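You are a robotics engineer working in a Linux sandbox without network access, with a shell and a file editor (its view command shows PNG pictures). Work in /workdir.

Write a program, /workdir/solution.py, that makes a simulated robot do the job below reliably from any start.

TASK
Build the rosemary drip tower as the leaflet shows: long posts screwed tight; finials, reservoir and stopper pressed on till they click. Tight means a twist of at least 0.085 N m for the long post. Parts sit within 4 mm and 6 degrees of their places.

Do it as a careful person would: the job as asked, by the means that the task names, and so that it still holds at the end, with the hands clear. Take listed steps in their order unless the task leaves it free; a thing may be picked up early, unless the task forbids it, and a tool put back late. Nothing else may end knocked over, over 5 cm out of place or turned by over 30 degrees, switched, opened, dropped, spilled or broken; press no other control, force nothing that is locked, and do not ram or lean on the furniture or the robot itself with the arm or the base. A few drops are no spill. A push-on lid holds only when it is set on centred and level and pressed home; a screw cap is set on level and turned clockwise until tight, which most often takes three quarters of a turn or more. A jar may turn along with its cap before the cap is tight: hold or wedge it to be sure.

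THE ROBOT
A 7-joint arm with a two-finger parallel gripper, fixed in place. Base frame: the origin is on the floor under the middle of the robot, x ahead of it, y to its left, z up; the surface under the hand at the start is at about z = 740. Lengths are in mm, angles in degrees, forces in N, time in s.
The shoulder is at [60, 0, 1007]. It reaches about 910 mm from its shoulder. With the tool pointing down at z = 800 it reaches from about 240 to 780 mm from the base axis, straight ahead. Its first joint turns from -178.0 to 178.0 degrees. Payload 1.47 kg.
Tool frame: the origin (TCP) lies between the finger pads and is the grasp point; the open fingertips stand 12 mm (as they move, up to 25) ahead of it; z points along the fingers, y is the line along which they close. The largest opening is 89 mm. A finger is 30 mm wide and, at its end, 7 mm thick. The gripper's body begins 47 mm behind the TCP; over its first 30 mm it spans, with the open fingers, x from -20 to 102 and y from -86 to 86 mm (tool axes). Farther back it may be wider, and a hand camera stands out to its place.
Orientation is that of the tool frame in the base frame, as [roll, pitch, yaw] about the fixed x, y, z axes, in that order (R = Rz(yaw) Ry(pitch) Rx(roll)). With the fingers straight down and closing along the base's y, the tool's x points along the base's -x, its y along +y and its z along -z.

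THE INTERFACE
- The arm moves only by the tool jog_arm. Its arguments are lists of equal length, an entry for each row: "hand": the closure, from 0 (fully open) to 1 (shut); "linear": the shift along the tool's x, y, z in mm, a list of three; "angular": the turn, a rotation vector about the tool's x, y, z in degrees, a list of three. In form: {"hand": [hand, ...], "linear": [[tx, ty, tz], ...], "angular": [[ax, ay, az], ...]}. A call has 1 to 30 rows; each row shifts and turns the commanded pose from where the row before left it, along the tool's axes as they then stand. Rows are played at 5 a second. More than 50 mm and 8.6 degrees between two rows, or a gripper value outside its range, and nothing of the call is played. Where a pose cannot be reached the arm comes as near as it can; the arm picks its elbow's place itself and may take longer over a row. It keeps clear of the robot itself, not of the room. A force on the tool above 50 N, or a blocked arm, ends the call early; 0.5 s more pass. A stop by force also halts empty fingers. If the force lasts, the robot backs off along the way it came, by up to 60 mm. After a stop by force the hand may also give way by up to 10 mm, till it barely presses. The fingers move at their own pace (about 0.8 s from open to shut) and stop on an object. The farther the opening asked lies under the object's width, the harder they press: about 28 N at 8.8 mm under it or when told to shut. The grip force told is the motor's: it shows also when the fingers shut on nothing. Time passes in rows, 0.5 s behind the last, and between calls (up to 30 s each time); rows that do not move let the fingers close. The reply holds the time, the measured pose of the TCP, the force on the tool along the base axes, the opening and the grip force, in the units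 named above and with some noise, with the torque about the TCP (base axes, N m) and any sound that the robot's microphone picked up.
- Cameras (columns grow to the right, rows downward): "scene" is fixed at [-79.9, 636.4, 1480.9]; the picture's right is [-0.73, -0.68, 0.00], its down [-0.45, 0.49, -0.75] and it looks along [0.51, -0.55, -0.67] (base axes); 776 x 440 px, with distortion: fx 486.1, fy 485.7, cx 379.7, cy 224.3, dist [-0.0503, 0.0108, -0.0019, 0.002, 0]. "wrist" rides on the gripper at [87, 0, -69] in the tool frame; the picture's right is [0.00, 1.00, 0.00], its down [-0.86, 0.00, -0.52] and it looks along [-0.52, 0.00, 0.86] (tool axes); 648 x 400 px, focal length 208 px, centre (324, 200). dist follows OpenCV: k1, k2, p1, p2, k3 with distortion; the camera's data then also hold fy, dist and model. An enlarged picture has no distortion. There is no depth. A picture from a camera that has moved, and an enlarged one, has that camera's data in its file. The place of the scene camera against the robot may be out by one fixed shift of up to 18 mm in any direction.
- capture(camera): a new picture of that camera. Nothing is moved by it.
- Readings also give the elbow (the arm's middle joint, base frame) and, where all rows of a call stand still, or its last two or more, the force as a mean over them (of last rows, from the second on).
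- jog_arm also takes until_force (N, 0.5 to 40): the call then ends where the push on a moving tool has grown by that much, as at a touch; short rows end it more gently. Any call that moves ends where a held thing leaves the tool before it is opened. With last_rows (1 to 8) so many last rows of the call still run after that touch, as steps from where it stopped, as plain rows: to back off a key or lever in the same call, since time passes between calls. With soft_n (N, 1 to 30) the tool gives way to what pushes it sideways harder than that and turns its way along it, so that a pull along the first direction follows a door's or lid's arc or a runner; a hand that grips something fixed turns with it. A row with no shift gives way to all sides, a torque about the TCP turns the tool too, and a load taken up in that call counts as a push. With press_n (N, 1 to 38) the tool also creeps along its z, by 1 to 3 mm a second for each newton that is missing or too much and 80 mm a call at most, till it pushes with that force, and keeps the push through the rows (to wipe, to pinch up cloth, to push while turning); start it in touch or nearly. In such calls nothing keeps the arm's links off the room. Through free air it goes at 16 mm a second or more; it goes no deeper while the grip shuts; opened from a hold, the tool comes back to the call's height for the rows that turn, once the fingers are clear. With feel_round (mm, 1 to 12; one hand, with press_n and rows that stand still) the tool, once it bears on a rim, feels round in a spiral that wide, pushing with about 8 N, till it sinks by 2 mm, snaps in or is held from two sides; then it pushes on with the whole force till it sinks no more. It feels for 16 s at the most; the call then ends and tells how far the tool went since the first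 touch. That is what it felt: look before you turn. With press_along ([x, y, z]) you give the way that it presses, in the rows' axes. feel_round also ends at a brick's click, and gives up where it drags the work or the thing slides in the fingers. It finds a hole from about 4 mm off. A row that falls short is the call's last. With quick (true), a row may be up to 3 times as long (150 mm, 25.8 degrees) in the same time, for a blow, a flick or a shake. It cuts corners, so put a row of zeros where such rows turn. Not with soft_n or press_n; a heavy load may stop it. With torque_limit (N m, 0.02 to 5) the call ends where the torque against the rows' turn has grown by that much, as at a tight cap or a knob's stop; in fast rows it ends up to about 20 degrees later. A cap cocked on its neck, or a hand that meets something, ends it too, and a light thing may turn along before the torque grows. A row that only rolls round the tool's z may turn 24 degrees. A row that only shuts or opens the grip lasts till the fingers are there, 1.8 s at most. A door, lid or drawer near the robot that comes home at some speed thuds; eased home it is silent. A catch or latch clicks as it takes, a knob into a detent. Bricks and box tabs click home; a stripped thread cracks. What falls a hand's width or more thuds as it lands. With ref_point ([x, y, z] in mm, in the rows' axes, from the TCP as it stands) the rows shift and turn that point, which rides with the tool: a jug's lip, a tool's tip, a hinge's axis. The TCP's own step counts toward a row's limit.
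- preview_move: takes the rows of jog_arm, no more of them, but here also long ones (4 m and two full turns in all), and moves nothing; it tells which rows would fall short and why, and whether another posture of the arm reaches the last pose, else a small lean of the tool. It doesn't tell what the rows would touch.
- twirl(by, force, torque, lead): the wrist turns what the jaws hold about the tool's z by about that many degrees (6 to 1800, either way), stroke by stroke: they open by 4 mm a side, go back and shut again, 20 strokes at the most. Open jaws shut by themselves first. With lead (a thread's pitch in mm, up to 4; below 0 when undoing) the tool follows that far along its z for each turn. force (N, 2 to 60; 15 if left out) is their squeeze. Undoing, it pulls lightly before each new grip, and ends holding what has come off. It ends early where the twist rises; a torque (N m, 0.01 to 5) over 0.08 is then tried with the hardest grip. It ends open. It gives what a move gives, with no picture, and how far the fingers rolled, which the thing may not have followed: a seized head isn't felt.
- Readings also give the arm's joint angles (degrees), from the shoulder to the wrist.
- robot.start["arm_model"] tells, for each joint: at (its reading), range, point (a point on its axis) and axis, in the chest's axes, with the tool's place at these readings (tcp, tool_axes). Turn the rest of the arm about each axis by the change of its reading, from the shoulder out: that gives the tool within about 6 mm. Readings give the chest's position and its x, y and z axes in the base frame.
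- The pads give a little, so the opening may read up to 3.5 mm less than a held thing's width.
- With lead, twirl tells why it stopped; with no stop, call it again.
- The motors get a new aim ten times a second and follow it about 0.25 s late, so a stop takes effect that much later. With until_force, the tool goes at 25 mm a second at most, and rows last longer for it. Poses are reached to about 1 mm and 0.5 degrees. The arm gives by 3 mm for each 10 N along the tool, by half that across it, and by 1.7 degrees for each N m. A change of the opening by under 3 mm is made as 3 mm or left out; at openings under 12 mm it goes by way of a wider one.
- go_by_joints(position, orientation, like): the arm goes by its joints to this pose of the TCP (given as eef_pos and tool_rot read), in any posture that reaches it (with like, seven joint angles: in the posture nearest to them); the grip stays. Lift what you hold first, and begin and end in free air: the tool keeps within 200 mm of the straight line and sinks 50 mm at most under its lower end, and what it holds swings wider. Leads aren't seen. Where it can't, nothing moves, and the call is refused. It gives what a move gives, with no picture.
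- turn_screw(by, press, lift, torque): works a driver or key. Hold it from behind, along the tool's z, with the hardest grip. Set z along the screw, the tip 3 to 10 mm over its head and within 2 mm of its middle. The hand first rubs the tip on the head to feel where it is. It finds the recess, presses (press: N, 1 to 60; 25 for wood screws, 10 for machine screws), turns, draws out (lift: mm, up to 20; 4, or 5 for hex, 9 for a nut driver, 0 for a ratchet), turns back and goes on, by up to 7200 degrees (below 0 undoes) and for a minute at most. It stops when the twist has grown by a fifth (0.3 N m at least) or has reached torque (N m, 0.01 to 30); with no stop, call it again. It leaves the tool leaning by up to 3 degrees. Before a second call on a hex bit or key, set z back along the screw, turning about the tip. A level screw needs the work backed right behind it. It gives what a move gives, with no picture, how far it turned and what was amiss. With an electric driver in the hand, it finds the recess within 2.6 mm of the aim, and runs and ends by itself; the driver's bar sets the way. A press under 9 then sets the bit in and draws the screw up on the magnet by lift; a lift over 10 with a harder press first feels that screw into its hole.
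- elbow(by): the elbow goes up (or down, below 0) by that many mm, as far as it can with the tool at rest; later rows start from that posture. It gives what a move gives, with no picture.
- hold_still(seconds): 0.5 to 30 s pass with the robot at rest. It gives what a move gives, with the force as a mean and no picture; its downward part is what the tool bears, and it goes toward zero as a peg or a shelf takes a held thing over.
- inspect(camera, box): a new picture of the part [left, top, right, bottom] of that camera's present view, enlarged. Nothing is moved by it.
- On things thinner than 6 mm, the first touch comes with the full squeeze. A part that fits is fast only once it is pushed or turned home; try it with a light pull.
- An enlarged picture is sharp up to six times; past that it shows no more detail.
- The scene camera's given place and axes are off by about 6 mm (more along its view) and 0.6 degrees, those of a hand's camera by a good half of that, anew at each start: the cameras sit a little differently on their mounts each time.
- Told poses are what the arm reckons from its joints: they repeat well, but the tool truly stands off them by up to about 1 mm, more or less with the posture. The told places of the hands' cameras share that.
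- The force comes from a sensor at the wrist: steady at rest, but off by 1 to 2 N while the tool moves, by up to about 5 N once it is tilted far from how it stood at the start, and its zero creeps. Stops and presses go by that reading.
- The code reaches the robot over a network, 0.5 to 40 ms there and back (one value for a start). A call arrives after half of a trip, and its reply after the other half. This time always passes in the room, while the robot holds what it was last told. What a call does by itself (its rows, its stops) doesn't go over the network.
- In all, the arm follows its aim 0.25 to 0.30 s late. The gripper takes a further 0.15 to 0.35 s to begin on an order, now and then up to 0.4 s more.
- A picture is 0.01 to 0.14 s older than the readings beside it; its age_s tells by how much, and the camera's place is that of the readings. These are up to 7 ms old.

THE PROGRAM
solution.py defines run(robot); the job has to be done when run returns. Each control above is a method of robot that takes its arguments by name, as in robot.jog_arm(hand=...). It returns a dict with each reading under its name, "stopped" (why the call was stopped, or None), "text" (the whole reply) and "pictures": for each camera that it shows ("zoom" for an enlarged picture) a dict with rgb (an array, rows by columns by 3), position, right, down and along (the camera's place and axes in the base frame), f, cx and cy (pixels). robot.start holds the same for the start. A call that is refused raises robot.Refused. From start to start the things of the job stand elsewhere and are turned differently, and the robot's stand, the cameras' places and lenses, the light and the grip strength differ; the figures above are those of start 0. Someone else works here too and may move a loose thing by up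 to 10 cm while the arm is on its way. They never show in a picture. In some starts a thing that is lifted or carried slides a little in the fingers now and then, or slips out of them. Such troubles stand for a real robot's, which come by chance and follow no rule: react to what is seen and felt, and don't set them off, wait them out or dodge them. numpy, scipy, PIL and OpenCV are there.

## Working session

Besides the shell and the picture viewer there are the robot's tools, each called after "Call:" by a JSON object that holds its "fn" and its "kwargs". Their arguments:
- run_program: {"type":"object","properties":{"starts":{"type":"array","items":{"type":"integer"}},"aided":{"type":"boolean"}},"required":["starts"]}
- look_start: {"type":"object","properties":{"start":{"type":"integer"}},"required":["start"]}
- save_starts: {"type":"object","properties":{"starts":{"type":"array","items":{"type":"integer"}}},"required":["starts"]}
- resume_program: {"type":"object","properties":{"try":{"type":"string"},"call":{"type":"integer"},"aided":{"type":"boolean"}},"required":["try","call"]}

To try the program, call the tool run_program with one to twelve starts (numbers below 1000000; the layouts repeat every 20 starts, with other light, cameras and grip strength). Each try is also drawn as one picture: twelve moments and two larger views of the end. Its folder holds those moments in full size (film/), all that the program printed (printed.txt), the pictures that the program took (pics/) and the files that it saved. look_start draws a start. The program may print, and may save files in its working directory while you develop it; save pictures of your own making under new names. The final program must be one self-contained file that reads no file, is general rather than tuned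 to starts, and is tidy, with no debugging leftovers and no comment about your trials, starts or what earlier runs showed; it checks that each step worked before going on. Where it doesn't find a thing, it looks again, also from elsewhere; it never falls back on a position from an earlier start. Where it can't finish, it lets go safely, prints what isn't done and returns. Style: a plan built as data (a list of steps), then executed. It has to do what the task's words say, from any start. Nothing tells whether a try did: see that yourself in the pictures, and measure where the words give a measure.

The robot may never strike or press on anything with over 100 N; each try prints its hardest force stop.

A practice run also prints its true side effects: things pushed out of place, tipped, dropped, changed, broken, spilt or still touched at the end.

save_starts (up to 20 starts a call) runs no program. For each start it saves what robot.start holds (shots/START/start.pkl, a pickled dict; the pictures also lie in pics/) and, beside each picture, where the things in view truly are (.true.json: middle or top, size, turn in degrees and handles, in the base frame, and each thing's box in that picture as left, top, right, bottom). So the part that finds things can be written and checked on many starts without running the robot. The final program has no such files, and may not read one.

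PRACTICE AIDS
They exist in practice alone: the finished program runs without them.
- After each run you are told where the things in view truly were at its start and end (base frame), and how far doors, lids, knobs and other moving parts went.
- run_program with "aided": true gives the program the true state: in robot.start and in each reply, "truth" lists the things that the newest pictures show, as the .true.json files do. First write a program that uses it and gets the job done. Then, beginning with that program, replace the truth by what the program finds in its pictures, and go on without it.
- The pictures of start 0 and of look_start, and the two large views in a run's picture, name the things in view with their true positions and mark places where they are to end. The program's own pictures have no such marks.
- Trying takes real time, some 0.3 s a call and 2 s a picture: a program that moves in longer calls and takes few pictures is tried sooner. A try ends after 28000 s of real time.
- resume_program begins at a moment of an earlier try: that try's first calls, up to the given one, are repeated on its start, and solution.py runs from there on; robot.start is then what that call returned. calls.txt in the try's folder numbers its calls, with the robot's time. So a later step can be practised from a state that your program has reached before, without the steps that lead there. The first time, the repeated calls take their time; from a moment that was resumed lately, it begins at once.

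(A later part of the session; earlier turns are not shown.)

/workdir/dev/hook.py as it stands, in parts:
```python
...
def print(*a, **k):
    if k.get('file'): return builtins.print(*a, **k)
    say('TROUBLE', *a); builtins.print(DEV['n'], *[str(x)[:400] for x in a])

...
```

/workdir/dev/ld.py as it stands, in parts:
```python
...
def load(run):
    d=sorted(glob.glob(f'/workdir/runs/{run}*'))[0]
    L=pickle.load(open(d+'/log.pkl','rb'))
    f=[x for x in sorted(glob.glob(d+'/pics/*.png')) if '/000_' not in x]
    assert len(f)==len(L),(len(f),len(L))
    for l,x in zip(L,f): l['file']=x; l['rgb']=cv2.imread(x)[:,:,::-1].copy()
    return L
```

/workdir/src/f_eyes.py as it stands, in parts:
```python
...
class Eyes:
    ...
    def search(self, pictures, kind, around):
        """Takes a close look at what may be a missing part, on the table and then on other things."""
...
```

```bash
cd /workdir; cat src/f_eyes.py; cat dev/hook.py dev/r2.py dev/ed.py dev/fn.sh dev/ev.py dev/brief.py
```

```text
# ---------------------------------------------------------------- looking

SEARCH_ORDER = ([BASE], [SHELF], POSTS, [DISH, CARAFE, CUP, FILTER, POD, LID, FINIAL, VALVE, RESERVOIR, STOPPER])
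SURVEY = [(u, -200) for u in (440, 220, 0, -220, -440)] + [(u, 60) for u in (-440, -220, 0, 220, 440)]
SECOND_SURVEY = [(u, -280) for u in (-330, 0, 330)] + [(u, -40) for u in (520, 310, 100, -100, -310, -520)]
# Yaw, lean, sideways offset and height of the tool for the pictures that show how the camera is mounted.
CALIBRATION = [(-135, 0, 0, 150), (-90, 0, -35, 85), (-45, 0, 0, 150), (0, 30, 0, 110),
               (45, 0, 0, 150), (90, 0, -35, 85), (135, 0, 0, 150)]
LEAST_SCORE = 0.33


def rests(kind, upset=False):
    """The ways in which a part may be laid out and, if it may have been upset, rest on the table."""
    poses = list(kind.rests) if upset else []
    if kind in POSTS:
        poses.append(raised(kind.on_table(0), RACK_FLOOR))
    elif not upset:
        poses.append(kind.on_table(90 if kind is RESERVOIR else 0))
    return [spin(a) @ pose for pose in poses for a in (AZIMUTHS if lies(pose) else [0])]


def surroundings(points, margin):
    return np.vstack([points + shift for shift in circle(margin, 0, 8)])


class Eyes:
    """Takes pictures with the wrist camera and keeps the room's things up to date."""

    def __init__(self, robot, mover, parts):
        self.robot, self.mover, self.room, self.parts = robot, mover, mover.room, parts
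        self.lens = Picture(robot.start["pictures"]["wrist"])
        self.camera, self.mount = inverse(mover.pose) @ self.lens.told, np.eye(4)

    def photograph(self, points):
        """A picture enlarged so that it just takes in the points."""
        size = self.lens.size
        uv = np.clip(self.lens.pixels(apply(inverse(self.mover.pose @ self.camera @ self.mount), points)), 0, size)
        half = size / 2 * np.clip((np.ptp(uv, axis=0) / size).max(), 1 / 6, 1)
        middle = np.clip((uv.min(0) + uv.max(0)) / 2, half, size - half)
        time.sleep(0.3)
        reply = self.robot.inspect(camera="wrist", box=np.r_[middle - half, middle + half].round().tolist())
        picture = Picture(reply["pictures"]["zoom"], self.mount)
        return picture.without(apply(self.tool(picture), block.corners) for block in fingers(self.mover.opening))

    def tool(self, picture):
        return picture.told @ inverse(self.camera)

    def tour(self, targets, distance, radius, yaws=(0, 45, -45, 90, -90), slant=0):
        """A picture of the surroundings of each target that can be seen."""
        pictures = []
        self.mover.set_fingers(FULL_OPENING)
        for target in targets:
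            pose = self.room.viewpoint(target, self.camera[:3, 3], distance, yaws, slant)
            if pose is not None:
                self.mover.travel(pose)
                pictures.append(self.photograph(target + circle(radius, 0, 12)))
        return pictures

    def look_from_both_sides(self, target, distance, radius):
        return [picture for side in (1, -1)
                for picture in self.tour([target], distance, radius, side * np.array([80, 105, 55, 130, 25]), 24)]

    def survey(self, stations):
        return self.tour(apply(self.room.table, [(u, v, 0) for u, v in stations]), 440, 215)

    def missing(self, kind):
        return self.parts.count(kind) - sum(thing.kind is kind for thing in self.room.things)

    def take_stock(self, pictures, order=SEARCH_ORDER):
        """Adds the missing parts that the pictures show to the room."""
        for kinds in order:
            if not any(map(self.missing, kinds)):
                continue
            places = tinted_places(pictures, self.room.free_places(6.0, 4.0))
            found = [(score, Thing(kind, pose)) for kind in kinds if self.missing(kind)
                     for score, pose in candidates(pictures, kind, rests(kind), places)]
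            for score, thing in sorted(found, key=score_of):
                if score > LEAST_SCORE and self.missing(thing.kind) and self.room.has_space(thing):
                    if thing.kind.symmetry:
                        thing.pose = best_turn(pictures, thing.kind, thing.pose)
                    thing.pose = self.fit_loose(pictures, thing, thing.pose)[0]
                    self.room.things.append(thing)
            self.room.add_rack()

    def fit_loose(self, pictures, thing, pose):
        twist = 5 if tilt(pose) > 45 else 2 if thing.kind.symmetry else 0
        return fit_pose(pictures, thing.kind.solids, pose, [2, 2, 0.5, 0, 0, twist], self.room.near(thing),
                        pivot=frame(Thing(thing.kind, pose).middle))

    def calibrate(self):
        """Finds how the camera sits on its mount, from pictures of the nearest shelf from all sides."""
        shelf = self.room.nearest(SHELF)
        target, pictures = apply(shelf.pose, [0, 0, SHELF.height]), []
        heading = bearing(target - self.room.chain.shoulder)
        for yaw, lean, aside, height in CALIBRATION:
            options = list(product((0, 10, 20, 30), (0, 40, 80)))
            pose = self.room.easiest([frame(target) @ spin(heading) @ nudge([0, 0, 0, 0, -out, 0])
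                                      @ pointing(yaw, lean) @ frame([0, aside, -height - more])
                                      for out, more in options], [out / 10 + more / 20 for out, more in options])
            if pose is not None:
                self.mover.travel(pose)
                pictures.append(self.photograph(target + circle(84, 0, 12)))
        x, found = fit_edges(lambda x: [(p, p.told @ nudge(x[:6]), SHELF.solids, displaced(shelf.pose, x[6:]), ())
                                        for p in pictures],
                             [2.5, 2.5, 2.5, 0.5, 0.5, 0.5, 6, 6, 0.3, 0, 0, 3], (24, 16, 10, 6, 4, 3, 2, 2))
        if found < 0.55 or len(pictures) < 4:
            raise Trouble("the pictures of the shelf don't agree")
        self.mount = nudge(x[:6])

    def learn_room(self):
        """Finds the leaflet, the camera's mount and the parts."""
        pictures = self.survey(SURVEY)
        self.room.things = [Thing(LEAFLET, find_leaflet(pictures, self.room.table))]
        self.take_stock(pictures, SEARCH_ORDER[:3])
        if self.missing(BASE) or self.missing(SHELF):
            pictures += self.survey(SECOND_SURVEY)
            self.take_stock(pictures, SEARCH_ORDER[:3])
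        self.calibrate()
        del self.room.things[1:]
        for picture in pictures:
            picture.pose = picture.told @ self.mount
        self.take_stock(pictures)
        if any(map(self.missing, self.parts)):
            self.take_stock(self.survey(SECOND_SURVEY))

    def find(self, kind):
        """A loose part of this kind; a missing one is looked for near where it was, then all over the table."""
        around = self.room.last_seen.get(kind, self.room.table[:3, 3])
        target = np.r_[around[:2], TABLE_TOP + 40]
        tours = [lambda: self.tour([target], 370, 190) + self.look_from_both_sides(target, 370, 190),
                 lambda: self.survey(SURVEY), lambda: self.survey(SECOND_SURVEY)]
        for tour in tours:
            if self.missing(kind):
                pictures = tour()
                self.update_stock(pictures, kind)
                self.search(pictures, kind, around)
        return self.room.nearest(kind)

    def update_stock(self, pictures, sought):
        """Follows the loose parts, other than the sought kind, that no longer show where they were."""
        gone = [t for t in self.room.things if t.kind.width and t.kind is not sought and not t.fitted
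                and any(p.lookup(t.points)[2].all() for p in pictures)
                and best_shift(pictures, t.kind, t.pose, grid(3, 1.0), self.room.near(t))[0] < LEAST_SCORE / 2]
        self.room.things = [thing for thing in self.room.things if thing not in gone]
        self.take_stock(pictures, [[thing.kind] for thing in gone])
        for thing in gone:
            if self.missing(thing.kind):
                self.room.things.append(thing)

    def search(self, pictures, kind, around):
        """Takes a close look at what may be a missing part, on the table and then on other things."""
        known = [thing.points for thing in self.room.things if not (thing.kind is RACK and kind in POSTS)]
        unexplained = [picture.without(known) for picture in pictures]
        places, tried = tinted_places(unexplained, self.room.free_places(6.0, 4.0)), []
        for finds in (lambda: candidates(unexplained, kind, rests(kind, upset=True), places),
                      lambda: perched(pictures, kind, self.room.perches(kind, around))):
            for thing in [Thing(kind, pose, strayed=True) for score, pose in finds() if score > 0.8 * LEAST_SCORE]:
                if not self.room.is_known(thing) and all(np.linalg.norm(thing.middle - m) > 10 for m in tried):
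                    tried.append(thing.middle)
                    if self.examine(thing) and not self.room.is_known(thing):
                        self.room.things.append(thing)
                        return

    def examine(self, thing, *guesses):
        """Finds from close by how a part lies, which may be any way round; tells whether it shows."""
        kind = thing.kind
        pictures = self.look_from_both_sides(thing.middle, 150 + 1.5 * kind.size, 60 + kind.size)
        pose = attitude(pictures, kind, [thing.pose, *guesses], self.room.near(thing)) if pictures else None
        if pose is None:
            return False
        thing.pose = Thing(kind, pose).settled(4, 2.5)
        if kind.symmetry:
            thing.pose = self.fit_turn(pictures, kind, thing.pose, 60)
        return True

    def fit_turn(self, pictures, kind, pose, span):
        pose = best_turn(pictures, kind, pose, span)
        return fit_pose(pictures, kind.solids, pose, [0.2, 0.2, 0, 0, 0, 2], pivot=pose)[0]

    def locate(self, thing):
        """Corrects the pose of a loose part from close by; tells whether it is still there."""
        picture = self.photograph(surroundings(thing.points[::5], 14))
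        score, pose = best_shift([picture], thing.kind, thing.pose, grid(7, 0.5), self.room.near(thing))
        pose, found = self.fit_loose([picture], thing, pose)
        if found > SEEN:
            thing.pose = pose
        return found > SEEN

    def locate_load(self):
        """Corrects the pose of the held part in the hand, where it may have slid."""
        load, kind, width = self.mover.load, self.mover.load.kind, self.mover.grip.width
        tip = fingertips(width)
        picture = self.photograph(surroundings(apply(self.mover.pose, load.points[load.points[:, 2] > tip - 30][::5]), 12))
        tool = self.tool(picture)
        pads, expected = tool @ frame([0, 0, tip - 6]), tool @ load.pose
        sight = (expected - picture.pose)[:3, 3] / np.linalg.norm((expected - picture.pose)[:3, 3])

        def fit(guess):
            pose, found = fit_pose([picture], kind.solids, guess, [1.5, 0.3, 1, 0.3, 1, 0.5], (), (8, 5, 3, 2, 2), pads)
            slide = difference(pose, expected)
            doubt = 0.006 * np.linalg.norm(slide[:3]) + 0.012 * np.linalg.norm(slide[3:])
            return found - doubt - 0.7 * abs(slide[:3] @ sight) / width, pose

        slides = grid(14, 0.7)[:, [0, 2, 1]] @ tool[:3, :3].T
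        swung = [pads @ nudge([0, 0, 0, 0, a, 0]) @ inverse(pads) @ expected for a in np.arange(-24, 25, 2)]
        guesses = [*likeliest([picture], kind.solids, swung, slides, 3),
                   *likeliest([picture], kind.solids, [expected], slides[np.abs(slides @ sight) < 1], 1)]
        merit, pose = fit(expected)
        merit, pose = max([(merit + 0.04, pose), *map(fit, guesses)], key=lambda item: item[0])
        if merit < SEEN - 0.1:
            return
        load.pose = inverse(tool) @ (self.fit_turn([picture], kind, pose, 10) if kind.symmetry else pose)

    def locate_seated(self, picture, thing, seat):
        """Corrects the pose of a part that was put on its seat; tells whether it shows there."""
        fits = [fit_pose([picture], thing.kind.solids, raised(seat, h), [1, 1, 1.5, 1, 1, bool(thing.kind.symmetry)],
                         self.room.near(thing), (8, 5, 3, 2, 2)) for h in {0, round(thing.pose[2, 3] - seat[2, 3])}]
        pose, found = max(fits, key=lambda item: item[1])
        if found > SEEN and tilt(pose) < 3:
            thing.pose = frame(pose[:3, 3], seat[:3, :3])
        return found > SEEN and tilt(pose) < 3

    def tower(self):
        """All that is built, and its solids in the frame of the base."""
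        things = [thing for thing in self.room.things if thing.fitted]
        return things, [solid.moved(inverse(things[0].pose) @ t.pose) for t in things for solid in t.kind.solids]

    def locate_tower(self, pictures, others=(), guess=None):
        """Corrects the pose of all that is built; tells whether it shows."""
        things, solids = self.tower()
        base = things[0].pose
        guess = base if guess is None else guess
        pose, found = fit_pose(pictures, solids, raised(guess, TABLE_TOP - guess[2, 3]), [1.5, 1.5, 0.4, 0, 0, 1.5],
                               others, (8, 5, 3, 2, 2))
        if found > SEEN:
            for thing in things:
                thing.pose = pose @ inverse(base) @ thing.pose
        return found > SEEN

    def find_tower(self):
        """Looks at the tower from two sides, and looks round for it if it isn't where it was."""
        things, solids = self.tower()
        base = things[0].pose
        target = apply(base, [0, 0, max(thing.points[:, 2].max() for thing in things) / 2 - TABLE_TOP / 2])
        for distance, radius in ((240 + target[2] - TABLE_TOP, 110), (420, 200)):
            pictures = self.look_from_both_sides(target, distance, radius)
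            if pictures and self.locate_tower(pictures):
                return
            guess = best_shift(pictures, BASE, base, grid(radius - 80, 2.0))[1]
            guess = max((guess @ spin(a) for a in np.arange(-60, 60, 1.5)),
                        key=lambda pose: edge_match(pictures, solids[1:], pose, grid(2, 1.0)).max())
            if pictures and self.locate_tower(pictures, guess=guess):
                return
        raise Trouble("the tower can't be found")




# ================================================================ DEV HOOKS
import pickle, traceback, base64, zlib
DEV = dict(log=[], n=0, f=None, robot=None, clock=0)
np.set_printoptions(suppress=True, linewidth=200, precision=2)
def say(*a):
    if DEV['f'] is None: DEV['f'] = open('dev.txt', 'w')
    print(f"[{DEV['n']:3d} {DEV['clock']:6.1f} {time.process_time():5.0f}]", *a, file=DEV['f'], flush=True)
class Spy:
    def __init__(self, robot):
        self.r, self.start, self.Refused = robot, robot.start, robot.Refused
    def __getattr__(self, name):
        def call(**kw):
            try:
                r = getattr(self.r, name)(**kw)
            except self.Refused as e:
                say('REFUSED', name, e); raise
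            DEV['n'] += 1; DEV['clock'] = r.get('clock', DEV['clock'])
            if 'truth' in r: DEV['truth'] = r['truth']
            if name not in ('inspect', 'capture'):
                opts = {k: v for k, v in kw.items() if k not in ('hand', 'linear', 'angular', 'position', 'orientation', 'like')}
                extra = {k: v for k, v in r.items() if k not in ('stopped', 'text', 'clock', 'eef_pos', 'tool_rot', 'force', 'torque', 'grip_width', 'grasp_force', 'joint angles', 'elbow', 'chest position', 'chest axes', 'pictures', 'truth', 'mean force', 'stops so far') and not k.startswith(('joints allow', 'stopped in'))}
                say(' ', name, len(kw.get('hand', [])), opts or '', r.get('eef_pos'), 'F', r.get('force'), 'w', r.get('grip_width'), (r['stopped'] or '')[:75], extra or '', np.round(r['joint angles']).astype(int) if name == 'go_by_joints' else '')
            DEV.setdefault('texts', []).append((DEV['n'], name, kw, r['text']))
            return r
        return call
_photo = Eyes.photograph
def photo(self, points):
    p = _photo(self, points)
    p.n = DEV['n']; DEV['pics'] = DEV.get('pics', [])[-3:] + [p]
    DEV['log'].append(dict(n=p.n, position=p.told[:3, 3], right=p.told[:3, 0], down=p.told[:3, 1], along=p.told[:3, 2], f=p.f, cx=p.centre[0] + .5, cy=p.centre[1] + .5, mount=self.mount, tool=self.tool(p), w=self.mover.opening, truth=DEV.get('truth'),
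                           things=[(t.kind.name, t.pose, t.fitted) for t in self.room.things], load=self.mover.load and (self.mover.load.kind.name, self.mover.load.pose)))
    return p
Eyes.photograph = photo
_fit = fit_pose
def fit_pose(pictures, solids, pose, spread, others=(), reaches=(5, 3, 2, 2), pivot=None):
    T, found = _fit(pictures, solids, pose, spread, others, reaches, pivot)
    DEV['best'] = max(DEV.get('best', 0), found * (len(reaches) == 5))
    if len(pictures) == 1:
        import sys
        say('   fit', sys._getframe(1).f_code.co_name, 'found %.2f' % found, 'shift', T[:3, 3] - pose[:3, 3], 'turn', turn_vector(T @ inverse(pose)))
        DEV['log'][-1].setdefault('fits', []).append(pictures[0].trace(solids, T, others, 7)[1].astype(np.float32))
        DEV['log'][-1].setdefault('found', []).append((sys._getframe(1).f_code.co_name, found))
    return T, found
def report(room):
    truth = DEV.get('truth') or []
    for t in room.things:
        say('thing', t.kind.name, (t.pose[:3, 3] if t.kind in (LEAFLET, RACK) else t.middle).round(1), 'yaw %.0f tilt %.0f' % (bearing(t.pose[:3, 2] if tilt(t.pose) > 45 else t.pose[:3, 0]), tilt(t.pose)))
def finish():
    pickle.dump(DEV['log'], open('log.pkl', 'wb')); pickle.dump(DEV.get('texts'), open('texts.pkl', 'wb'))
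def save_state(b, tag):
    names = {id(t): n for n, t in b.built.items()}
    st = dict(things=[(t.kind.name, t.pose, t.fitted, names.get(id(t))) for t in b.room.things], mount=b.eyes.mount, camera=b.eyes.camera, table=b.room.table, closure=b.mover.closure, aim=b.mover.aim,
              start={k: v for k, v in DEV['start'].items() if k in ('arm_model', 'chest position', 'eef_pos', 'tool_rot')}, lens=(b.eyes.lens.f, b.eyes.lens.centre), n=DEV['n'], load=b.mover.load and (b.mover.load.kind.name, b.mover.load.pose))
    DEV.setdefault('states', {})[DEV['n']] = st
    pickle.dump(DEV['states'], open('states.pkl', 'wb')); say('=== STATE', tag)
def make_builder(robot):
    if 'STATE' not in globals():
        DEV['start'] = robot.start
        return Builder(robot, PLAN)
    st = pickle.loads(zlib.decompress(base64.b64decode(STATE)))
    kinds = {k.name: k for k in globals().values() if isinstance(k, Kind)}
    DEV['start'], DEV['n'] = st['start'], st['n']
    b = Builder.__new__(Builder); b.robot = robot
    b.room = Room(Chain(st['start']), st['table']); b.mover = Mover(robot, b.room); b.mover.closure, b.mover.aim = st['closure'], st['aim']
    
    e = b.eyes = Eyes.__new__(Eyes); e.robot, e.mover, e.room, e.parts = robot, b.mover, b.room, [BASE] + [s.kind for s in PLAN]
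    e.lens = Picture(dict(right=[1, 0, 0], down=[0, 1, 0], along=[0, 0, 1], position=[0, 0, 0], rgb=np.zeros((400, 648, 3), np.uint8), f=st['lens'][0], cx=st['lens'][1][0] + .5, cy=st['lens'][1][1] + .5))
    b.hand = Hand(b.mover, b.eyes)
    e.camera, e.mount, b.built = st['camera'], st['mount'], {}
    for kind, pose, fitted, name in st['things']:
        b.room.things.append(Thing(kinds[kind], frame(pose[:3, 3], Rotation.from_matrix(pose[:3, :3] / np.linalg.norm(pose[:3, :3], axis=0)).as_matrix()), fitted))
        if name: b.built[name] = b.room.things[-1]
    return b

_plan = Room.plan_carry
def plan(self, thing, goals, grips, lift=0.0):
    c = _plan(self, thing, goals, grips, lift)
    if grips: say('plan', thing.kind.name, c and ('cost %.1f lean %.0f' % (c.cost, 180 - tilt(c.grip.pose)), c.grip.pose[:3, 3], 'tilt %.0f->%.0f' % (tilt(thing.pose), tilt(goals[0]))))
    return c
Room.plan_carry = plan
_lower = Hand.lower
def lower(self, place, entry):
    r = _lower(self, place, entry); say('short %.1f' % r); return r
Hand.lower = lower

import builtins
def print(*a, **k):
    if k.get('file'): return builtins.print(*a, **k)
    say('TROUBLE', *a); builtins.print(DEV['n'], *[str(x)[:400] for x in a])

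_ll = Eyes.locate_load
def ll(self):
    load = self.mover.load
    before = load.pose.copy(); r = _ll(self)
    d = difference(load.pose, before)
    if np.abs(d).max() > 1.5 or not np.abs(d).max() > 1e-9: say('LOAD', d.round(1))
Eyes.locate_load = ll
def desc(t): return '%s %s tilt %.0f dir %.0f' % (t.kind.name, t.middle.round(0), tilt(t.pose), bearing(t.pose[:, 2]))
def truth_near(t):
    T = [(np.linalg.norm(np.array(x['centre']) - t.middle), x['tilt'], x['centre']) for x in DEV.get('truth') or [] if t.kind.name.split()[-1] in x['name']]
    return 'TRUE off %.1f tilt %s' % min(T)[:2] if T else ''
_ex = Eyes.examine
def ex(self, thing, *g):
    before = desc(thing); DEV['best'] = 0; r = _ex(self, thing, *g)
    say('EXAMINE', r, '%.2f' % DEV['best'], before, '->', desc(thing)[len(thing.kind.name):], truth_near(thing))
    for l in DEV['log'][-2:]: l['examined'] = (thing.kind.name, thing.pose, r)
    for l, p in zip(DEV['log'][-2:], DEV['pics'][-2:]): l['fits'] = [p.trace(thing.kind.solids, thing.pose, self.room.near(thing), 7)[1].astype(np.float32)]
    return r
Eyes.examine = ex
_se = Eyes.search
def se(self, pictures, kind, around):
    say('SEARCH', kind.name, around.round(0), len(pictures))
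    DEV['log'][-1]['search'] = (kind.name, around, [p.n for p in pictures], self.room.table, [(t.kind.name, t.pose, t.fitted) for t in self.room.things])
    return _se(self, pictures, kind, around)
Eyes.search = se
def drop(b, over, rng, speed=20, lean=0):
    """own test: lets the held part fall while the hand moves"""
    m = b.mover
    d = circle(speed, 0, 12)[rng.integers(12)]
    goal = displaced(over, np.r_[0, 0, 0, circle(lean, 0, 12)[rng.integers(12)]])
    if np.isnan(b.room.chain.solve([frame(-4 * d) @ goal])).any(): goal, d = over, 0 * d
    m.travel(frame(-4 * d) @ goal)
    m.closure = float(1 - (m.grip.span + 14) / FULL_OPENING)
    m.play([frame(k * d) @ m.aim for k in range(1, 6)])
    m.play([m.aim] * 3); m.set_fingers(0)
    say('DROPPED', m.load.kind.name)
    raise Trouble('test drop')

def run(robot):
    robot = Spy(robot)
    try:
        b = make_builder(robot); m = b.mover
        if not b.built:
            b.prepare(); report(b.room); say('mount', b.eyes.mount[:3, 3], turn_vector(b.eyes.mount)); save_state(b, 'prepared')
        for step in PLAN:
            if step.name in b.built: continue
            try: b.perform(step)
            except Trouble as e:
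                print('FAILED', e); break
            save_state(b, step.name); finish()
        b.withdraw()
    except Exception:
        print(traceback.format_exc()[-400:])
    finish()
def sub(path, old, new, count=1):
    s=open(path).read()
    assert s.count(old)>=1, (path, old)
    if count==1: assert s.count(old)==1, (path, old, s.count(old))
    open(path,'w').write(s.replace(old,new))
def between(path, a, b, new):
    s=open(path).read(); i=s.index(a); j=s.index(b,i) if b else len(s)
    open(path,'w').write(s[:i]+new+s[j:])
A,B,C,D,R,F,G,H=['/workdir/src/'+n for n in 'a_geometry.py b_kit.py c_vision.py d_arm.py e_room.py f_eyes.py g_work.py h_plan.py'.split()]
f () 
{ 
    awk -v a=$2 -v b=$3 '{n=substr($0,2,3)+0} n>=a&&n<=b' ../runs/$1*/dev.txt | sed 's/^\[\(...\)[^]]*\]/\1/; s/jog_arm//; s/until_force/uf/' | cut -c1-${4:-130}
}
# ev.py RUNS : unusual reply lines
import pickle,re,glob,sys,collections
C=collections.defaultdict(list)
for r in sys.argv[1:]:
  for f in sorted(glob.glob(f'/workdir/runs/{r}*/texts.pkl')):
    for n,name,kw,text in pickle.load(open(f,'rb')) or []:
        for l in text.split('\n'):
            if name in('inspect','capture') or re.match(r'clock|eef_pos|tool_rot|force|torque|grip_w|grasp_f|joint|elbow|chest|mean f|stops so|heard: snap$|stopped in row \d+: the force on the tool changed|rolled|truth|stopped.*twist',l): continue
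            C[re.sub(r'-?\d+(\.\d+)?','#',l)[:70]].append(f.split('/')[-2][1:].replace('_start','/')+':%d'%n)
for k,v in C.items(): print(len(v),k,' '.join(v[:5]))
# brief.py RUN [from] : one line per step
import sys,glob,re
d=sorted(glob.glob(f'/workdir/runs/{sys.argv[1]}*'))
for d in d:
    print('#',d.split('/')[-1]); line=''; lastH=-1
    for l in open(d+'/dev.txt'):
        if l[0]!='[' or ']' not in l: continue
        n=int(l[1:l.index(']')].split()[0]); t=l[l.index(']')+1:].strip()
        if len(sys.argv)>2 and n<int(sys.argv[2]): continue
        m=re.match(r'fit (\w+) found (\S+) shift \[(.*?)\] turn \[(.*?)\]',t)
        if m:
            sh=[float(x) for x in m[3].split()]; tu=[float(x) for x in m[4].split()]
            if m[1]=='fit' and n==lastH: continue
            if m[1]=='fit': lastH=n
            line+=f" {dict(fit_loose='P',locate_load='H',locate_tower='T',settled='S',best='S',fit='H').get(m[1],m[1])}{m[2][1:]}"
            if max(map(abs,sh))>2 or max(map(abs,tu))>2: line+='(%.1f %.1f %.1f|%.0f %.0f %.0f)'%(*sh,*tu)
        elif t.startswith('plan'): line+=' '+(re.sub(r"plan .*cost (\S+) lean (\d+).*",r"c\1/\2",t) if 'cost' in t else 'noplan')
        elif t.startswith('short'): line+=' s'+t[6:]
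        elif t.startswith('=== STATE'): print(n,t[10:]+':'+line); line=''
        elif t.startswith(('TROUBLE','LOAD','PECK','EXAMINE','SEARCH')): line+=f' !{n} '+t.replace('TROUBLE ','')[:130]+'!'
        elif t.startswith('twirl'): line+=' tw'+re.search(r"rolled': (\d+)",t)[1]+('*' if 'twist' in t else '')
        elif "'heard': 'snap'" in t: line+=' snap%.0f'%float(re.search(r'F \[.*?,.*?,(.*?)\]',t)[1])
        elif 'feel_round' in t: line+=f' <{n} '+re.search(r'F (\[.*?\])',t)[1]+t[t.index(' w '):][8:].strip()[:110]+'>'
    print('..',line)
```

```bash
cd /workdir/dev; source fn.sh; python3 brief.py 026_start13 | cut -c1-420 | sed -n 1,14p; grep -n "STATE" ../runs/026_start13/dev.txt | cut -c1-70 | sed -n 6,10p
```

```text
# 026_start13
46 prepared:
63 long post 1: c0.1/0 P.75 H.73 T.59 s4.3 tw1060 tw2* T.50 locate_seated.74 locate_seated.73
82 long post 2: c0.1/0 P.91 H.76 T.61 s4.1 tw1050 tw11* T.61 locate_seated.79 locate_seated.79
101 long post 3: c0.0/0 P.76 H.82 !93 LOAD [-1.6  0.9 -0.2 -0.1 -0.2  0. ]! T.62 s4.1 tw1050 tw21* T.63 locate_seated.78
121 drip dish: c4.2/5 P.86 H.88 T.58 s1.1 T.54 locate_seated.92 locate_seated.92
139 carafe: c3.7/25 P.70 H.70 T.63 s-0.6 T.58 locate_seated.77 locate_seated.77
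180 lower shelf: c0.1/0 P.10 !143 lower shelf: the ring shelf isn't where it was! !153 SEARCH ring shelf [551. 194. 745.] 3! !157 EXAMINE True 0.86 ring shelf [632. 198. 745.] tilt 0 dir 0 ->  [631. 198. 745.] tilt 0 dir 0 TRUE off 0.8 tilt 0! c0.1/0 P.90 H.86 fit_turn.88 T.60 s22.9 s0.1 T.61 locate_seated.85
307 infusion cup: c0.9/10 P.90 H.92 T.71 s30.8 s31.6 s32.5 s30.5 s31.5 s34.1 s34.1 s34.2 s34.2 s34.3 s34.2 s34.1 !246 infusion cup: the infusion cup doesn't go in! H.93 H.94 s20.3 c0.0/0 P.93 H.95 T.72 s30.7 s30.8 s31.2 s30.6 s0.6 T.73 locate_seated.90 locate_seated.90
326 steel filter: c0.0/0 P.86 H.93 T.78 s0.6 T.74 locate_seated.88 locate_seated.87
345 rosemary pod: c0.1/0 P.76 H.84 T.79 s1.1 T.78 locate_seated.82 locate_seated.83
364 spreader lid: c0.0/0 P.98 H.88 T.77 s0.3 T.76 locate_seated.91
385 short post 1: c0.1/0 P.88 H.88 T.76 s11.7 s0.7 T.74 locate_seated.81 locate_seated.82
408 short post 2: c0.2/0 P.92 H.85 T.83 s12.3 s1.2 T.85 locate_seated.78 locate_seated.79
190:[139  482.7    46] === STATE carafe
240:[180  543.1    52] === STATE lower shelf
405:[307  710.6    57] === STATE infusion cup
433:[326  739.1    58] === STATE steel filter
461:[345  766.7    60] === STATE rosemary pod
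```

```bash
cd /workdir/dev; source fn.sh; f 026_start13 193 300 110 | grep -v "fit " | sed 's/  */ /g; s/stopped in row.*/STOP/' | head -130
```

```text
193 6 {'uf': 6.0} [328.7, 362.1, 951.1] F [-1.4, 0.1, -0.7] w 49.1 
194 30 {'uf': 6.0} [328.8, 361.7, 943.6] F [-1.7, -0.7, -0.2] w 49.1 STOP
194 short 30.8
195 3 [329.3, 361.5, 943.5] F [-2.6, -4.6, 5.7] w 49.1 
196 2 [329.1, 361.7, 943.5] F [-3.0, -7.1, 10.2] w 49.1 
197 2 [328.9, 361.5, 943.4] F [-2.4, -6.8, 11.1] w 49.1 
198 3 [329.0, 362.1, 944.0] F [-1.7, -1.5, -0.3] w 49.1 
199 3 [329.6, 362.5, 949.7] F [-1.5, 0.3, -0.9] w 49.1 
200 29 {'uf': 6.0} [329.4, 362.0, 944.4] F [-1.8, -0.4, -0.1] w 49.1 STOP
200 short 31.6
201 3 [329.5, 362.0, 944.3] F [-3.4, -2.9, 5.5] w 49.1 
202 2 [329.5, 362.2, 944.2] F [-3.7, -2.9, 6.8] w 49.1 
203 2 [329.5, 362.0, 944.0] F [-5.9, -4.8, 10.9] w 49.1 
204 3 [329.1, 362.7, 944.3] F [-1.8, -1.3, -0.5] w 49.1 
205 3 [328.3, 363.9, 950.4] F [-1.6, 0.2, -0.9] w 49.1 
206 29 {'uf': 6.0} [328.5, 363.3, 945.3] F [-1.6, -0.6, -0.5] w 49.1 STOP
206 short 32.5
207 3 [328.4, 362.8, 945.0] F [-1.7, -2.9, 5.5] w 49.1 
208 2 [328.6, 361.8, 943.4] F [-1.6, -4.0, 5.0] w 49.1 
209 2 [328.5, 362.0, 943.4] F [-1.9, -7.4, 9.9] w 49.1 
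210 2 [328.9, 362.2, 943.5] F [-2.7, -9.4, 12.4] w 49.1 
211 3 [328.6, 363.3, 944.6] F [-1.1, -2.4, 0.5] w 49.1 
212 3 [328.0, 362.4, 950.1] F [-1.5, 0.2, -0.7] w 49.1 
213 29 {'uf': 6.0} [328.7, 361.8, 943.3] F [-1.7, -0.2, 0.3] w 49.1 STOP
213 short 30.5
214 3 [328.7, 361.7, 943.1] F [-1.2, -2.1, 5.2] w 49.1 
215 2 [328.7, 361.3, 943.0] F [-1.5, -1.5, 8.1] w 49.1 
216 2 [328.8, 361.5, 943.0] F [-0.5, -1.5, 9.7] w 49.1 
217 2 [328.5, 361.2, 943.0] F [0.5, -0.3, 12.2] w 49.1 
218 4 [328.4, 361.7, 943.1] F [-1.7, -2.2, 1.1] w 49.1 
219 3 [329.7, 362.1, 949.5] F [-1.5, 0.2, -1.0] w 49.1 
220 28 {'uf': 6.0} [329.8, 361.8, 944.3] F [-2.0, -0.5, -0.4] w 49.1 STOP
220 short 31.5
221 3 [329.7, 360.8, 943.2] F [-3.0, -1.6, 4.1] w 49.1 
222 2 [329.5, 360.6, 943.1] F [-3.7, -1.1, 6.8] w 49.1 
223 2 [329.4, 360.4, 942.9] F [-4.1, -1.9, 8.5] w 49.1 
224 2 [329.1, 360.6, 942.4] F [-5.9, -4.6, 12.9] w 49.1 
225 3 [329.3, 360.8, 942.6] F [-3.6, -1.8, 1.0] w 49.1 
226 3 [330.3, 364.8, 948.7] F [-1.5, 0.2, -0.8] w 49.1 
227 28 {'uf': 6.0} [330.3, 364.6, 946.9] F [-1.6, 0.1, 0.2] w 49.1 STOP
227 short 34.1
228 3 [331.6, 366.4, 952.8] F [-1.4, -0.1, -1.0] w 49.1 
229 1 {'uf': 6.0} [331.4, 366.4, 950.2] F [-1.4, -0.1, -1.0] w 49.1 
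230 30 {'uf': 6.0} [331.5, 366.4, 946.9] F [-1.5, -0.1, 0.3] w 49.1 STOP
230 short 34.1
231 3 [332.7, 368.3, 952.8] F [-1.5, 0.2, -1.1] w 49.1 
232 1 {'uf': 6.0} [332.9, 368.3, 950.7] F [-1.6, 0.1, -1.0] w 49.1 
233 30 {'uf': 6.0} [332.8, 368.4, 947.0] F [-1.4, 0.1, 0.2] w 49.1 STOP
233 short 34.2
234 3 [334.4, 370.7, 952.5] F [-1.5, 0.1, -1.2] w 49.1 
235 1 {'uf': 6.0} [334.4, 370.7, 951.0] F [-1.3, 0.2, -1.2] w 49.1 
236 30 {'uf': 6.0} [334.7, 370.8, 947.0] F [-1.6, 0.3, 0.4] w 49.1 STOP
236 short 34.2
237 3 [336.1, 372.8, 953.1] F [-1.6, 0.1, -1.3] w 49.1 
238 1 {'uf': 6.0} [336.4, 373.0, 950.5] F [-1.4, 0.2, -1.0] w 49.1 
239 30 {'uf': 6.0} [336.5, 373.2, 947.1] F [-1.1, 0.3, 0.2] w 49.1 STOP
239 short 34.3
240 3 [338.5, 375.1, 952.8] F [-1.3, 0.0, -1.0] w 49.1 
241 1 {'uf': 6.0} [338.6, 375.0, 950.4] F [-1.5, 0.3, -0.8] w 49.1 
242 30 {'uf': 6.0} [338.9, 375.6, 947.0] F [-1.2, 0.4, 0.4] w 49.1 STOP
242 short 34.2
243 3 [340.7, 377.3, 953.2] F [-1.4, 0.0, -1.0] w 49.1 
244 1 {'uf': 6.0} [341.0, 378.2, 951.5] F [-1.3, 0.4, -0.8] w 49.1 
245 30 {'uf': 6.0} [341.1, 378.4, 946.9] F [-1.2, 0.5, 0.2] w 49.1 STOP
245 short 34.1
246 3 [343.2, 381.1, 953.1] F [-1.6, -0.1, -0.8] w 49.1 
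246 TROUBLE infusion cup: the infusion cup doesn't go in
247 2 [343.2, 381.0, 953.1] F [-1.4, -0.1, -0.9] w 49.1 
248 3 {'uf': 25} [343.4, 380.6, 984.3] F [-1.2, -0.1, -1.1] w 49.1 
250 go_by_joints 0 [489.1, 252.7, 973.4] F [-1.4, 0.2, -1.1] w 49.1 [32 14 -1 97 0 79 0]
251 go_by_joints 0 [490.1, 252.3, 850.8] F [-1.4, 0.3, -1.0] w 49.1 [ 31 21 -1 108 0 61 0]
253 1 [489.8, 252.4, 848.5] F [-1.4, 0.3, -1.3] w 49.1 
254 7 {'uf': 6.0} [489.7, 252.3, 817.2] F [-1.3, 0.1, -1.1] w 49.1 
255 30 {'uf': 6.0} [490.1, 252.5, 808.9] F [-1.3, 0.5, 0.2] w 49.1 STOP
255 short 20.3
256 1 [490.1, 252.5, 808.9] F [-1.3, 0.3, 0.0] w 57.5 
257 3 [489.6, 252.0, 851.9] F [-1.3, 0.1, -0.4] w 57.5 
258 1 [489.7, 252.1, 851.9] F [-1.1, 0.1, -0.3] w 88.8 
259 go_by_joints 0 [305.2, 382.6, 1048.6] F [-1.5, 0.2, -0.3] w 88.8 [ 54 -3 7 106 -8 79 -70]
261 go_by_joints 0 [357.3, 345.2, 1049.0] F [-1.3, -0.1, -0.2] w 88.8 [ 41 -3 4 106 9 79 70]
262 plan infusion cup ('cost 0.0 lean 0', array([ 0. , 0. , 66.86]), 'tilt 0->0')
263 1 [357.2, 345.2, 1048.9] F [-1.1, 0.2, -0.2] w 63.7 
264 go_by_joints 0 [488.4, 250.0, 848.9] F [-1.5, 0.0, 0.1] w 63.7 [ 30 14 0 120 0 46 0]
266 1 [489.0, 253.0, 834.2] F [-1.4, -0.1, -0.1] w 63.7 
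267 6 {'uf': 8} [489.3, 253.2, 806.9] F [-1.3, 0.0, -0.1] w 63.7 
268 1 [489.4, 253.0, 807.0] F [-1.2, -0.2, 0.1] w 49.1 
269 3 [489.6, 252.7, 849.3] F [-1.0, 0.0, -1.2] w 49.1 
270 go_by_joints 0 [489.8, 253.2, 972.4] F [-1.2, 0.1, -1.0] w 49.1 [ 30 5 1 110 0 65 0]
271 go_by_joints 0 [327.8, 360.9, 981.4] F [-1.2, 0.4, -1.1] w 49.1 [ 52 -4 2 120 0 65 5]
274 1 [329.3, 362.6, 977.6] F [-1.3, 0.3, -1.1] w 49.1 
275 6 {'uf': 6.0} [328.8, 362.8, 948.4] F [-1.3, 0.0, -1.1] w 49.1 
276 30 {'uf': 6.0} [328.3, 361.7, 941.4] F [-1.7, -0.8, -0.5] w 49.1 STOP
276 short 30.7
277 3 [328.9, 361.5, 941.3] F [-3.1, -4.5, 5.4] w 49.1 
278 2 [329.2, 361.7, 941.3] F [-4.3, -6.2, 9.4] w 49.1 
279 2 [329.1, 361.9, 941.4] F [-3.9, -6.6, 10.5] w 49.1 
280 2 [329.1, 362.1, 941.3] F [-4.6, -8.0, 14.2] w 49.1 
281 3 [328.5, 362.5, 941.9] F [-1.1, 0.3, -0.9] w 49.1 
282 3 [329.8, 362.3, 947.9] F [-1.2, 0.3, -1.3] w 49.1 
283 29 {'uf': 6.0} [329.7, 361.9, 941.5] F [-1.5, -0.4, 0.1] w 49.1 STOP
283 short 30.8
284 3 [329.7, 362.0, 941.5] F [-3.0, -2.2, 5.5] w 49.1 
285 2 [329.7, 362.0, 941.5] F [-4.2, -3.5, 8.8] w 49.1 
286 2 [329.6, 362.3, 941.5] F [-5.3, -5.0, 12.3] w 49.1 
287 3 [329.5, 361.9, 941.4] F [-1.4, -0.1, -0.5] w 49.1 
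288 3 [328.3, 362.8, 948.1] F [-1.0, 0.3, -1.4] w 49.1 
289 29 {'uf': 6.0} [328.6, 362.4, 941.9] F [-0.9, -0.7, -0.2] w 49.1 STOP
289 short 31.2
290 3 [328.8, 362.8, 941.9] F [-0.8, -4.5, 5.1] w 49.1 
291 2 [328.8, 362.8, 941.8] F [-0.5, -6.1, 8.4] w 49.1 
292 2 [328.9, 362.7, 941.8] F [-0.9, -6.6, 10.1] w 49.1 
293 2 [328.5, 362.5, 941.7] F [-1.1, -8.4, 13.5] w 49.1 
294 3 [328.6, 362.7, 941.7] F [0.3, -2.3, 0.1] w 49.1 
295 3 [328.1, 362.4, 948.0] F [-1.2, 0.4, -1.0] w 49.1 
296 29 {'uf': 6.0} [328.3, 361.4, 941.3] F [-1.3, 0.3, 0.2] w 49.1 STOP
296 short 30.6
297 3 [328.5, 361.4, 941.2] F [-2.2, -1.6, 5.0] w 49.1 
298 2 [328.4, 361.4, 941.2] F [-1.6, -1.4, 7.5] w 49.1 
299 2 [328.6, 361.8, 941.3] F [-1.9, -1.2, 10.6] w 49.1 
300 2 [328.7, 361.6, 941.2] F [-2.3, -1.5, 11.9] w 49.1 
```

```bash
cd /workdir/dev; python3 - <<'E'
import pickle,numpy as np
T=pickle.load(open('../runs/026_start13/texts.pkl','rb'))
for n,name,kw,text in T:
    if n in(194,200,206,213,220,227,230):
        print(n,[l for l in text.split('\n') if l.startswith('stopped')][0][:400])
    if 219<=n<=231:
        print('   ',n,np.round(np.sum(kw['linear'],0),2),np.round(np.sum(kw['angular'],0),2),[l for l in text.split('\n') if l.startswith(('eef','tool_rot','torque'))])
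E
```

```text
194 stopped in row 9: the force on the tool changed by as much as was asked; the commanded pose now lies on the row's line, as far along as the tool got
200 stopped in row 7: the force on the tool changed by as much as was asked; the commanded pose now lies on the row's line, as far along as the tool got
206 stopped in row 7: the force on the tool changed by as much as was asked; the commanded pose now lies on the row's line, as far along as the tool got
213 stopped in row 8: the force on the tool changed by as much as was asked; the commanded pose now lies on the row's line, as far along as the tool got
    219 [-0.59  1.31 -5.99] [ 0.  0. -0.] ['eef_pos: [329.7, 362.1, 949.5]', 'tool_rot: [-179.9, 10.0, 48.9]', 'torque: [-0.04, -0.24, 0.02]']
220 stopped in row 7: the force on the tool changed by as much as was asked; the commanded pose now lies on the row's line, as far along as the tool got
    220 [ 7.41  0.1  41.83] [-0. -0. -0.] ['eef_pos: [329.8, 361.8, 944.3]', 'tool_rot: [-179.9, 10.1, 48.8]', 'torque: [-0.04, -0.22, 0.02]']
    221 [-0.67  0.55  3.67] [0.06 0.06 0.11] ['eef_pos: [329.7, 360.8, 943.2]', 'tool_rot: [-179.8, 10.0, 48.8]', 'torque: [-0.02, -0.19, 0.02]']
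    222 [-0.08 -0.04  2.32] [-0.04 -0.04  0.11] ['eef_pos: [329.5, 360.6, 943.1]', 'tool_rot: [-179.7, 9.7, 48.4]', 'torque: [0.03, -0.19, 0.06]']
    223 [ 0.07 -0.03  1.51] [-0.21 -0.34 -0.28] ['eef_pos: [329.4, 360.4, 942.9]', 'tool_rot: [-179.9, 9.7, 48.9]', 'torque: [0.02, -0.22, 0.04]']
    224 [ 0.29 -0.09  1.47] [ 0.07 -0.34  0.21] ['eef_pos: [329.1, 360.6, 942.4]', 'tool_rot: [-180.0, 10.2, 48.5]', 'torque: [-0.14, -0.16, 0.02]']
    225 [ 0.63 -0.38 -7.41] [ 0.12  0.67 -0.16] ['eef_pos: [329.3, 360.8, 942.6]', 'tool_rot: [-179.9, 10.6, 48.5]', 'torque: [-0.14, -0.07, 0.03]']
    226 [ 1.   -1.84 -6.27] [ 0. -0.  0.] ['eef_pos: [330.3, 364.8, 948.7]', 'tool_rot: [-180.0, 10.3, 48.5]', 'torque: [-0.04, -0.22, 0.02]']
227 stopped in row 5: the force on the tool changed by as much as was asked; the commanded pose now lies on the row's line, as far along as the tool got
    227 [ 7.3   0.1  41.24] [-0. -0. -0.] ['eef_pos: [330.3, 364.6, 946.9]', 'tool_rot: [-180.0, 10.2, 48.5]', 'torque: [-0.04, -0.21, 0.02]']
    228 [ 1.17 -0.24 -6.3 ] [ 0. -0. -0.] ['eef_pos: [331.6, 366.4, 952.8]', 'tool_rot: [-180.0, 10.2, 48.5]', 'torque: [0.0, -0.21, 0.03]']
    229 [0.36 0.   2.05] [ 0. -0. -0.] ['eef_pos: [331.4, 366.4, 950.2]', 'tool_rot: [-180.0, 10.3, 48.5]', 'torque: [-0.02, -0.2, 0.02]']
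230 stopped in row 7: the force on the tool changed by as much as was asked; the commanded pose now lies on the row's line, as far along as the tool got
    230 [ 7.67  0.1  43.33] [-0. -0. -0.] ['eef_pos: [331.5, 366.4, 946.9]', 'tool_rot: [-179.9, 10.2, 48.5]', 'torque: [0.0, -0.18, 0.02]']
    231 [ 1.07 -0.3  -6.28] [-0. -0. -0.] ['eef_pos: [332.7, 368.3, 952.8]', 'tool_rot: [180.0, 10.3, 48.5]', 'torque: [-0.05, -0.22, 0.02]']
```

```bash
cd /workdir/dev; cat > aim.py <<'E'
import pickle,numpy as np,re,sys,ast,glob
from scipy.spatial.transform import Rotation as Ro
np.set_printoptions(precision=2,suppress=True)
def fr(p,R): T=np.eye(4);T[:3,:3]=R;T[:3,3]=p;return T
def walk(run):
    T=pickle.load(open(glob.glob(f'/workdir/runs/{run}*/texts.pkl')[0],'rb'));aim=None
    for n,name,kw,text in T:
        if name in('inspect','capture'):continue
        g=lambda k:np.array(ast.literal_eval(re.search(k+r': (\[.*?\])',text)[1]))
        pose=fr(g('eef_pos'),Ro.from_euler('xyz',g('tool_rot'),degrees=True).as_matrix())
        st=[l for l in text.split('\n') if l.startswith('stopped')]
        if name=='go_by_joints': aim=fr(kw['position'],Ro.from_euler('xyz',kw['orientation'],degrees=True).as_matrix())
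        elif name=='jog_arm' and aim is not None:
            s=aim.copy()
            for l,a in zip(kw['linear'],kw['angular']): aim=aim@fr(l,Ro.from_rotvec(a,degrees=True).as_matrix())
            if st and "row's line" in st[0]:
                d=aim[:3,3]-s[:3,3]; aim[:3,3]=s[:3,3]+d*((pose-s)[:3,3]@d)/(d@d)
            elif st: aim=pose.copy()
        else: aim=pose.copy()
        yield n,name,kw,aim,pose,g('force'),bool(st)
if __name__=='__main__':
    for n,name,kw,aim,pose,F,st in walk(sys.argv[1]):
        if int(sys.argv[2])<=n<=int(sys.argv[3]) and (abs(F[2]+1)<0.6 or st): print(n,name[:3],aim[:3,3],(pose-aim)[:3,3],Ro.from_matrix(pose[:3,:3]@aim[:3,:3].T).as_rotvec(degrees=True),'STOP'*st)
E
python3 aim.py 026_start13 188 240
```

```text
188 go_ [ -9.4  551.   934.69] [-0.    0.7   0.31] [ 0.09  0.05 -0.02] 
189 go_ [328.19 360.7  983.68] [ 0.41  0.2  -0.28] [-0.21 -0.08 -0.2 ] 
192 jog [328.55 361.85 979.62] [ 0.45 -0.05 -0.12] [-0.26 -0.21  0.17] 
193 jog [328.55 361.85 950.82] [0.15 0.25 0.28] [-0.26 -0.21  0.17] 
194 jog [328.55 361.85 943.6 ] [ 0.25 -0.15  0.  ] [-0.34 -0.14  0.07] STOP
199 jog [329.55 361.85 949.7 ] [0.05 0.65 0.  ] [ 0.21  0.03 -0.11] 
200 jog [329.55 361.85 944.4 ] [-0.15  0.15  0.  ] [ 0.14  0.09 -0.11] STOP
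204 jog [329.55 361.85 944.3 ] [-0.45  0.85  0.  ] [-0.27 -0.07  0.06] 
205 jog [328.05 362.72 950.3 ] [0.25 1.18 0.1 ] [-0.2  -0.14  0.06] 
206 jog [328.05 362.72 945.3 ] [0.45 0.58 0.  ] [-0.2  -0.14  0.06] STOP
212 jog [328.05 360.99 949.8 ] [-0.05  1.41  0.3 ] [ 0.01 -0.05  0.12] 
213 jog [328.05 360.99 943.3 ] [0.65 0.81 0.  ] [ 0.01 -0.05  0.12] STOP
219 jog [329.35 360.47 949.3 ] [0.35 1.63 0.2 ] [ 0.01 -0.05  0.22] 
220 jog [329.35 360.47 944.3 ] [0.45 1.33 0.  ] [-0.07  0.01  0.12] STOP
226 jog [329.35 363.24 948.7 ] [0.95 1.56 0.  ] [-0.28  0.07 -0.16] 
227 jog [329.35 363.24 946.9 ] [0.95 1.36 0.  ] [-0.21  0.   -0.16] STOP
228 jog [330.66 365.08 952.9 ] [ 0.94  1.32 -0.1 ] [-0.21  0.   -0.16] 
229 jog [330.66 365.08 950.82] [ 0.74  1.32 -0.62] [-0.28  0.07 -0.16] 
230 jog [330.66 365.08 946.9 ] [0.84 1.32 0.  ] [-0.14  0.08 -0.18] STOP
231 jog [331.87 366.87 952.9 ] [ 0.83  1.43 -0.1 ] [-0.28  0.07 -0.16] 
232 jog [331.87 366.87 950.82] [ 1.03  1.43 -0.12] [-0.28  0.07 -0.16] 
233 jog [331.87 366.87 947.  ] [0.93 1.53 0.  ] [-0.14  0.08 -0.18] STOP
234 jog [333.15 368.89 953.  ] [ 1.25  1.81 -0.5 ] [-0.28  0.07 -0.16] 
235 jog [333.15 368.89 950.82] [1.25 1.81 0.18] [-0.21  0.   -0.16] 
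236 jog [333.15 368.89 947.  ] [1.55 1.91 0.  ] [-0.14  0.08 -0.18] STOP
237 jog [335.08 371.26 953.  ] [1.02 1.54 0.1 ] [-0.28  0.07 -0.16] 
238 jog [335.08 371.26 950.82] [ 1.32  1.74 -0.32] [-0.28  0.07 -0.16] 
239 jog [335.08 371.26 947.1 ] [1.42 1.94 0.  ] [-0.14  0.08 -0.18] STOP
240 jog [336.89 373.66 953.1 ] [ 1.61  1.44 -0.3 ] [-0.28  0.07 -0.16] 
```

```bash
cd /workdir/dev; python3 brief.py 026_start18 | grep -i "go in" | cut -c1-900; python3 brief.py 026 | grep -oE "^[0-9]+ [a-z 0-9]+:|( s-?[0-9.]+)+" | tr '\n' ' ' | sed 's/ \([0-9]* [a-z]\{4,\}\)/\n\1/g' | awk -F: '{n=split($2,a," "); if(n>2) print}' | cut -c1-150 | head -50
```

```text
503 upper shelf: c0.3/0 P.09 !368 upper shelf: the ring shelf isn't where it was! !378 SEARCH ring shelf [795.  30. 745.] 3! !382 EXAMINE True 0.93 ring shelf [848.  83. 745.] tilt 0 dir 0 ->  [847.  83. 745.] tilt 0 dir 0 TRUE off 1.1 tilt 0! c3.2/17 P.93 H.42 fit_turn.43 T.88 s21.5 s21.6 s21.5 s21.7 s21.6 s21.8 s21.8 s21.9 s21.8 s21.6 s21.8 s21.7 !467 upper shelf: the ring shelf doesn't go in! H.43 fit_turn.44 H.43 fit_turn.42 s21.9 c0.2/0 P.91 H.88 fit_turn.88 T.83 s-0.2 T.79 locate_seated.90
207 infusion cup:  s29.7 s30.1 s29.4 s-0.5
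259 steel filter:  s37.6 s35.3 s32.0
529 reservoir:  s19.7  s1.1  s2.5
46 prepared:  s20.0  s20.3  s21.2  s19.7  s21.1
307 infusion cup:  s30.8 s31.6 s32.5 s30.5 s31.5 s34.1 s34.1 s34.2 s34.2 s34.3 s34.2 s34.1  s20.3  s30.7 s30.8 s31.2 s30.6 s0.6
634 reservoir:  s20.5  s1.4  s1.5
174 lower shelf:  s23.8 s23.3 s0.1
215 infusion cup:  s29.7 s30.0 s29.6 s-0.4
269 steel filter:  s37.9 s31.9  s27.6
573 reservoir:  s18.5  s1.2  s1.4
696 reservoir:  s19.9  s19.5  s1.2  s1.2
503 reservoir:  s19.6  s1.2  s1.6
235 infusion cup:  s29.9 s31.0 s30.2 s29.9 s30.0 s31.1 s30.0 s32.2 s31.0 s-0.4
503 upper shelf:  s21.5 s21.6 s21.5 s21.7 s21.6 s21.8 s21.8 s21.9 s21.8 s21.6 s21.8 s21.7  s21.9  s-0.2
688 reservoir:  s19.9  s1.6  s1.6
435 upper shelf:  s16.5 s16.0 s14.7 s14.2 s13.1 s13.0  s0.6
625 reservoir:  s20.2  s1.3  s1.2
232 drip dish:  s19.8  s19.6  s19.6  s0.2
636 reservoir:  s19.6  s0.9  s1.6
```

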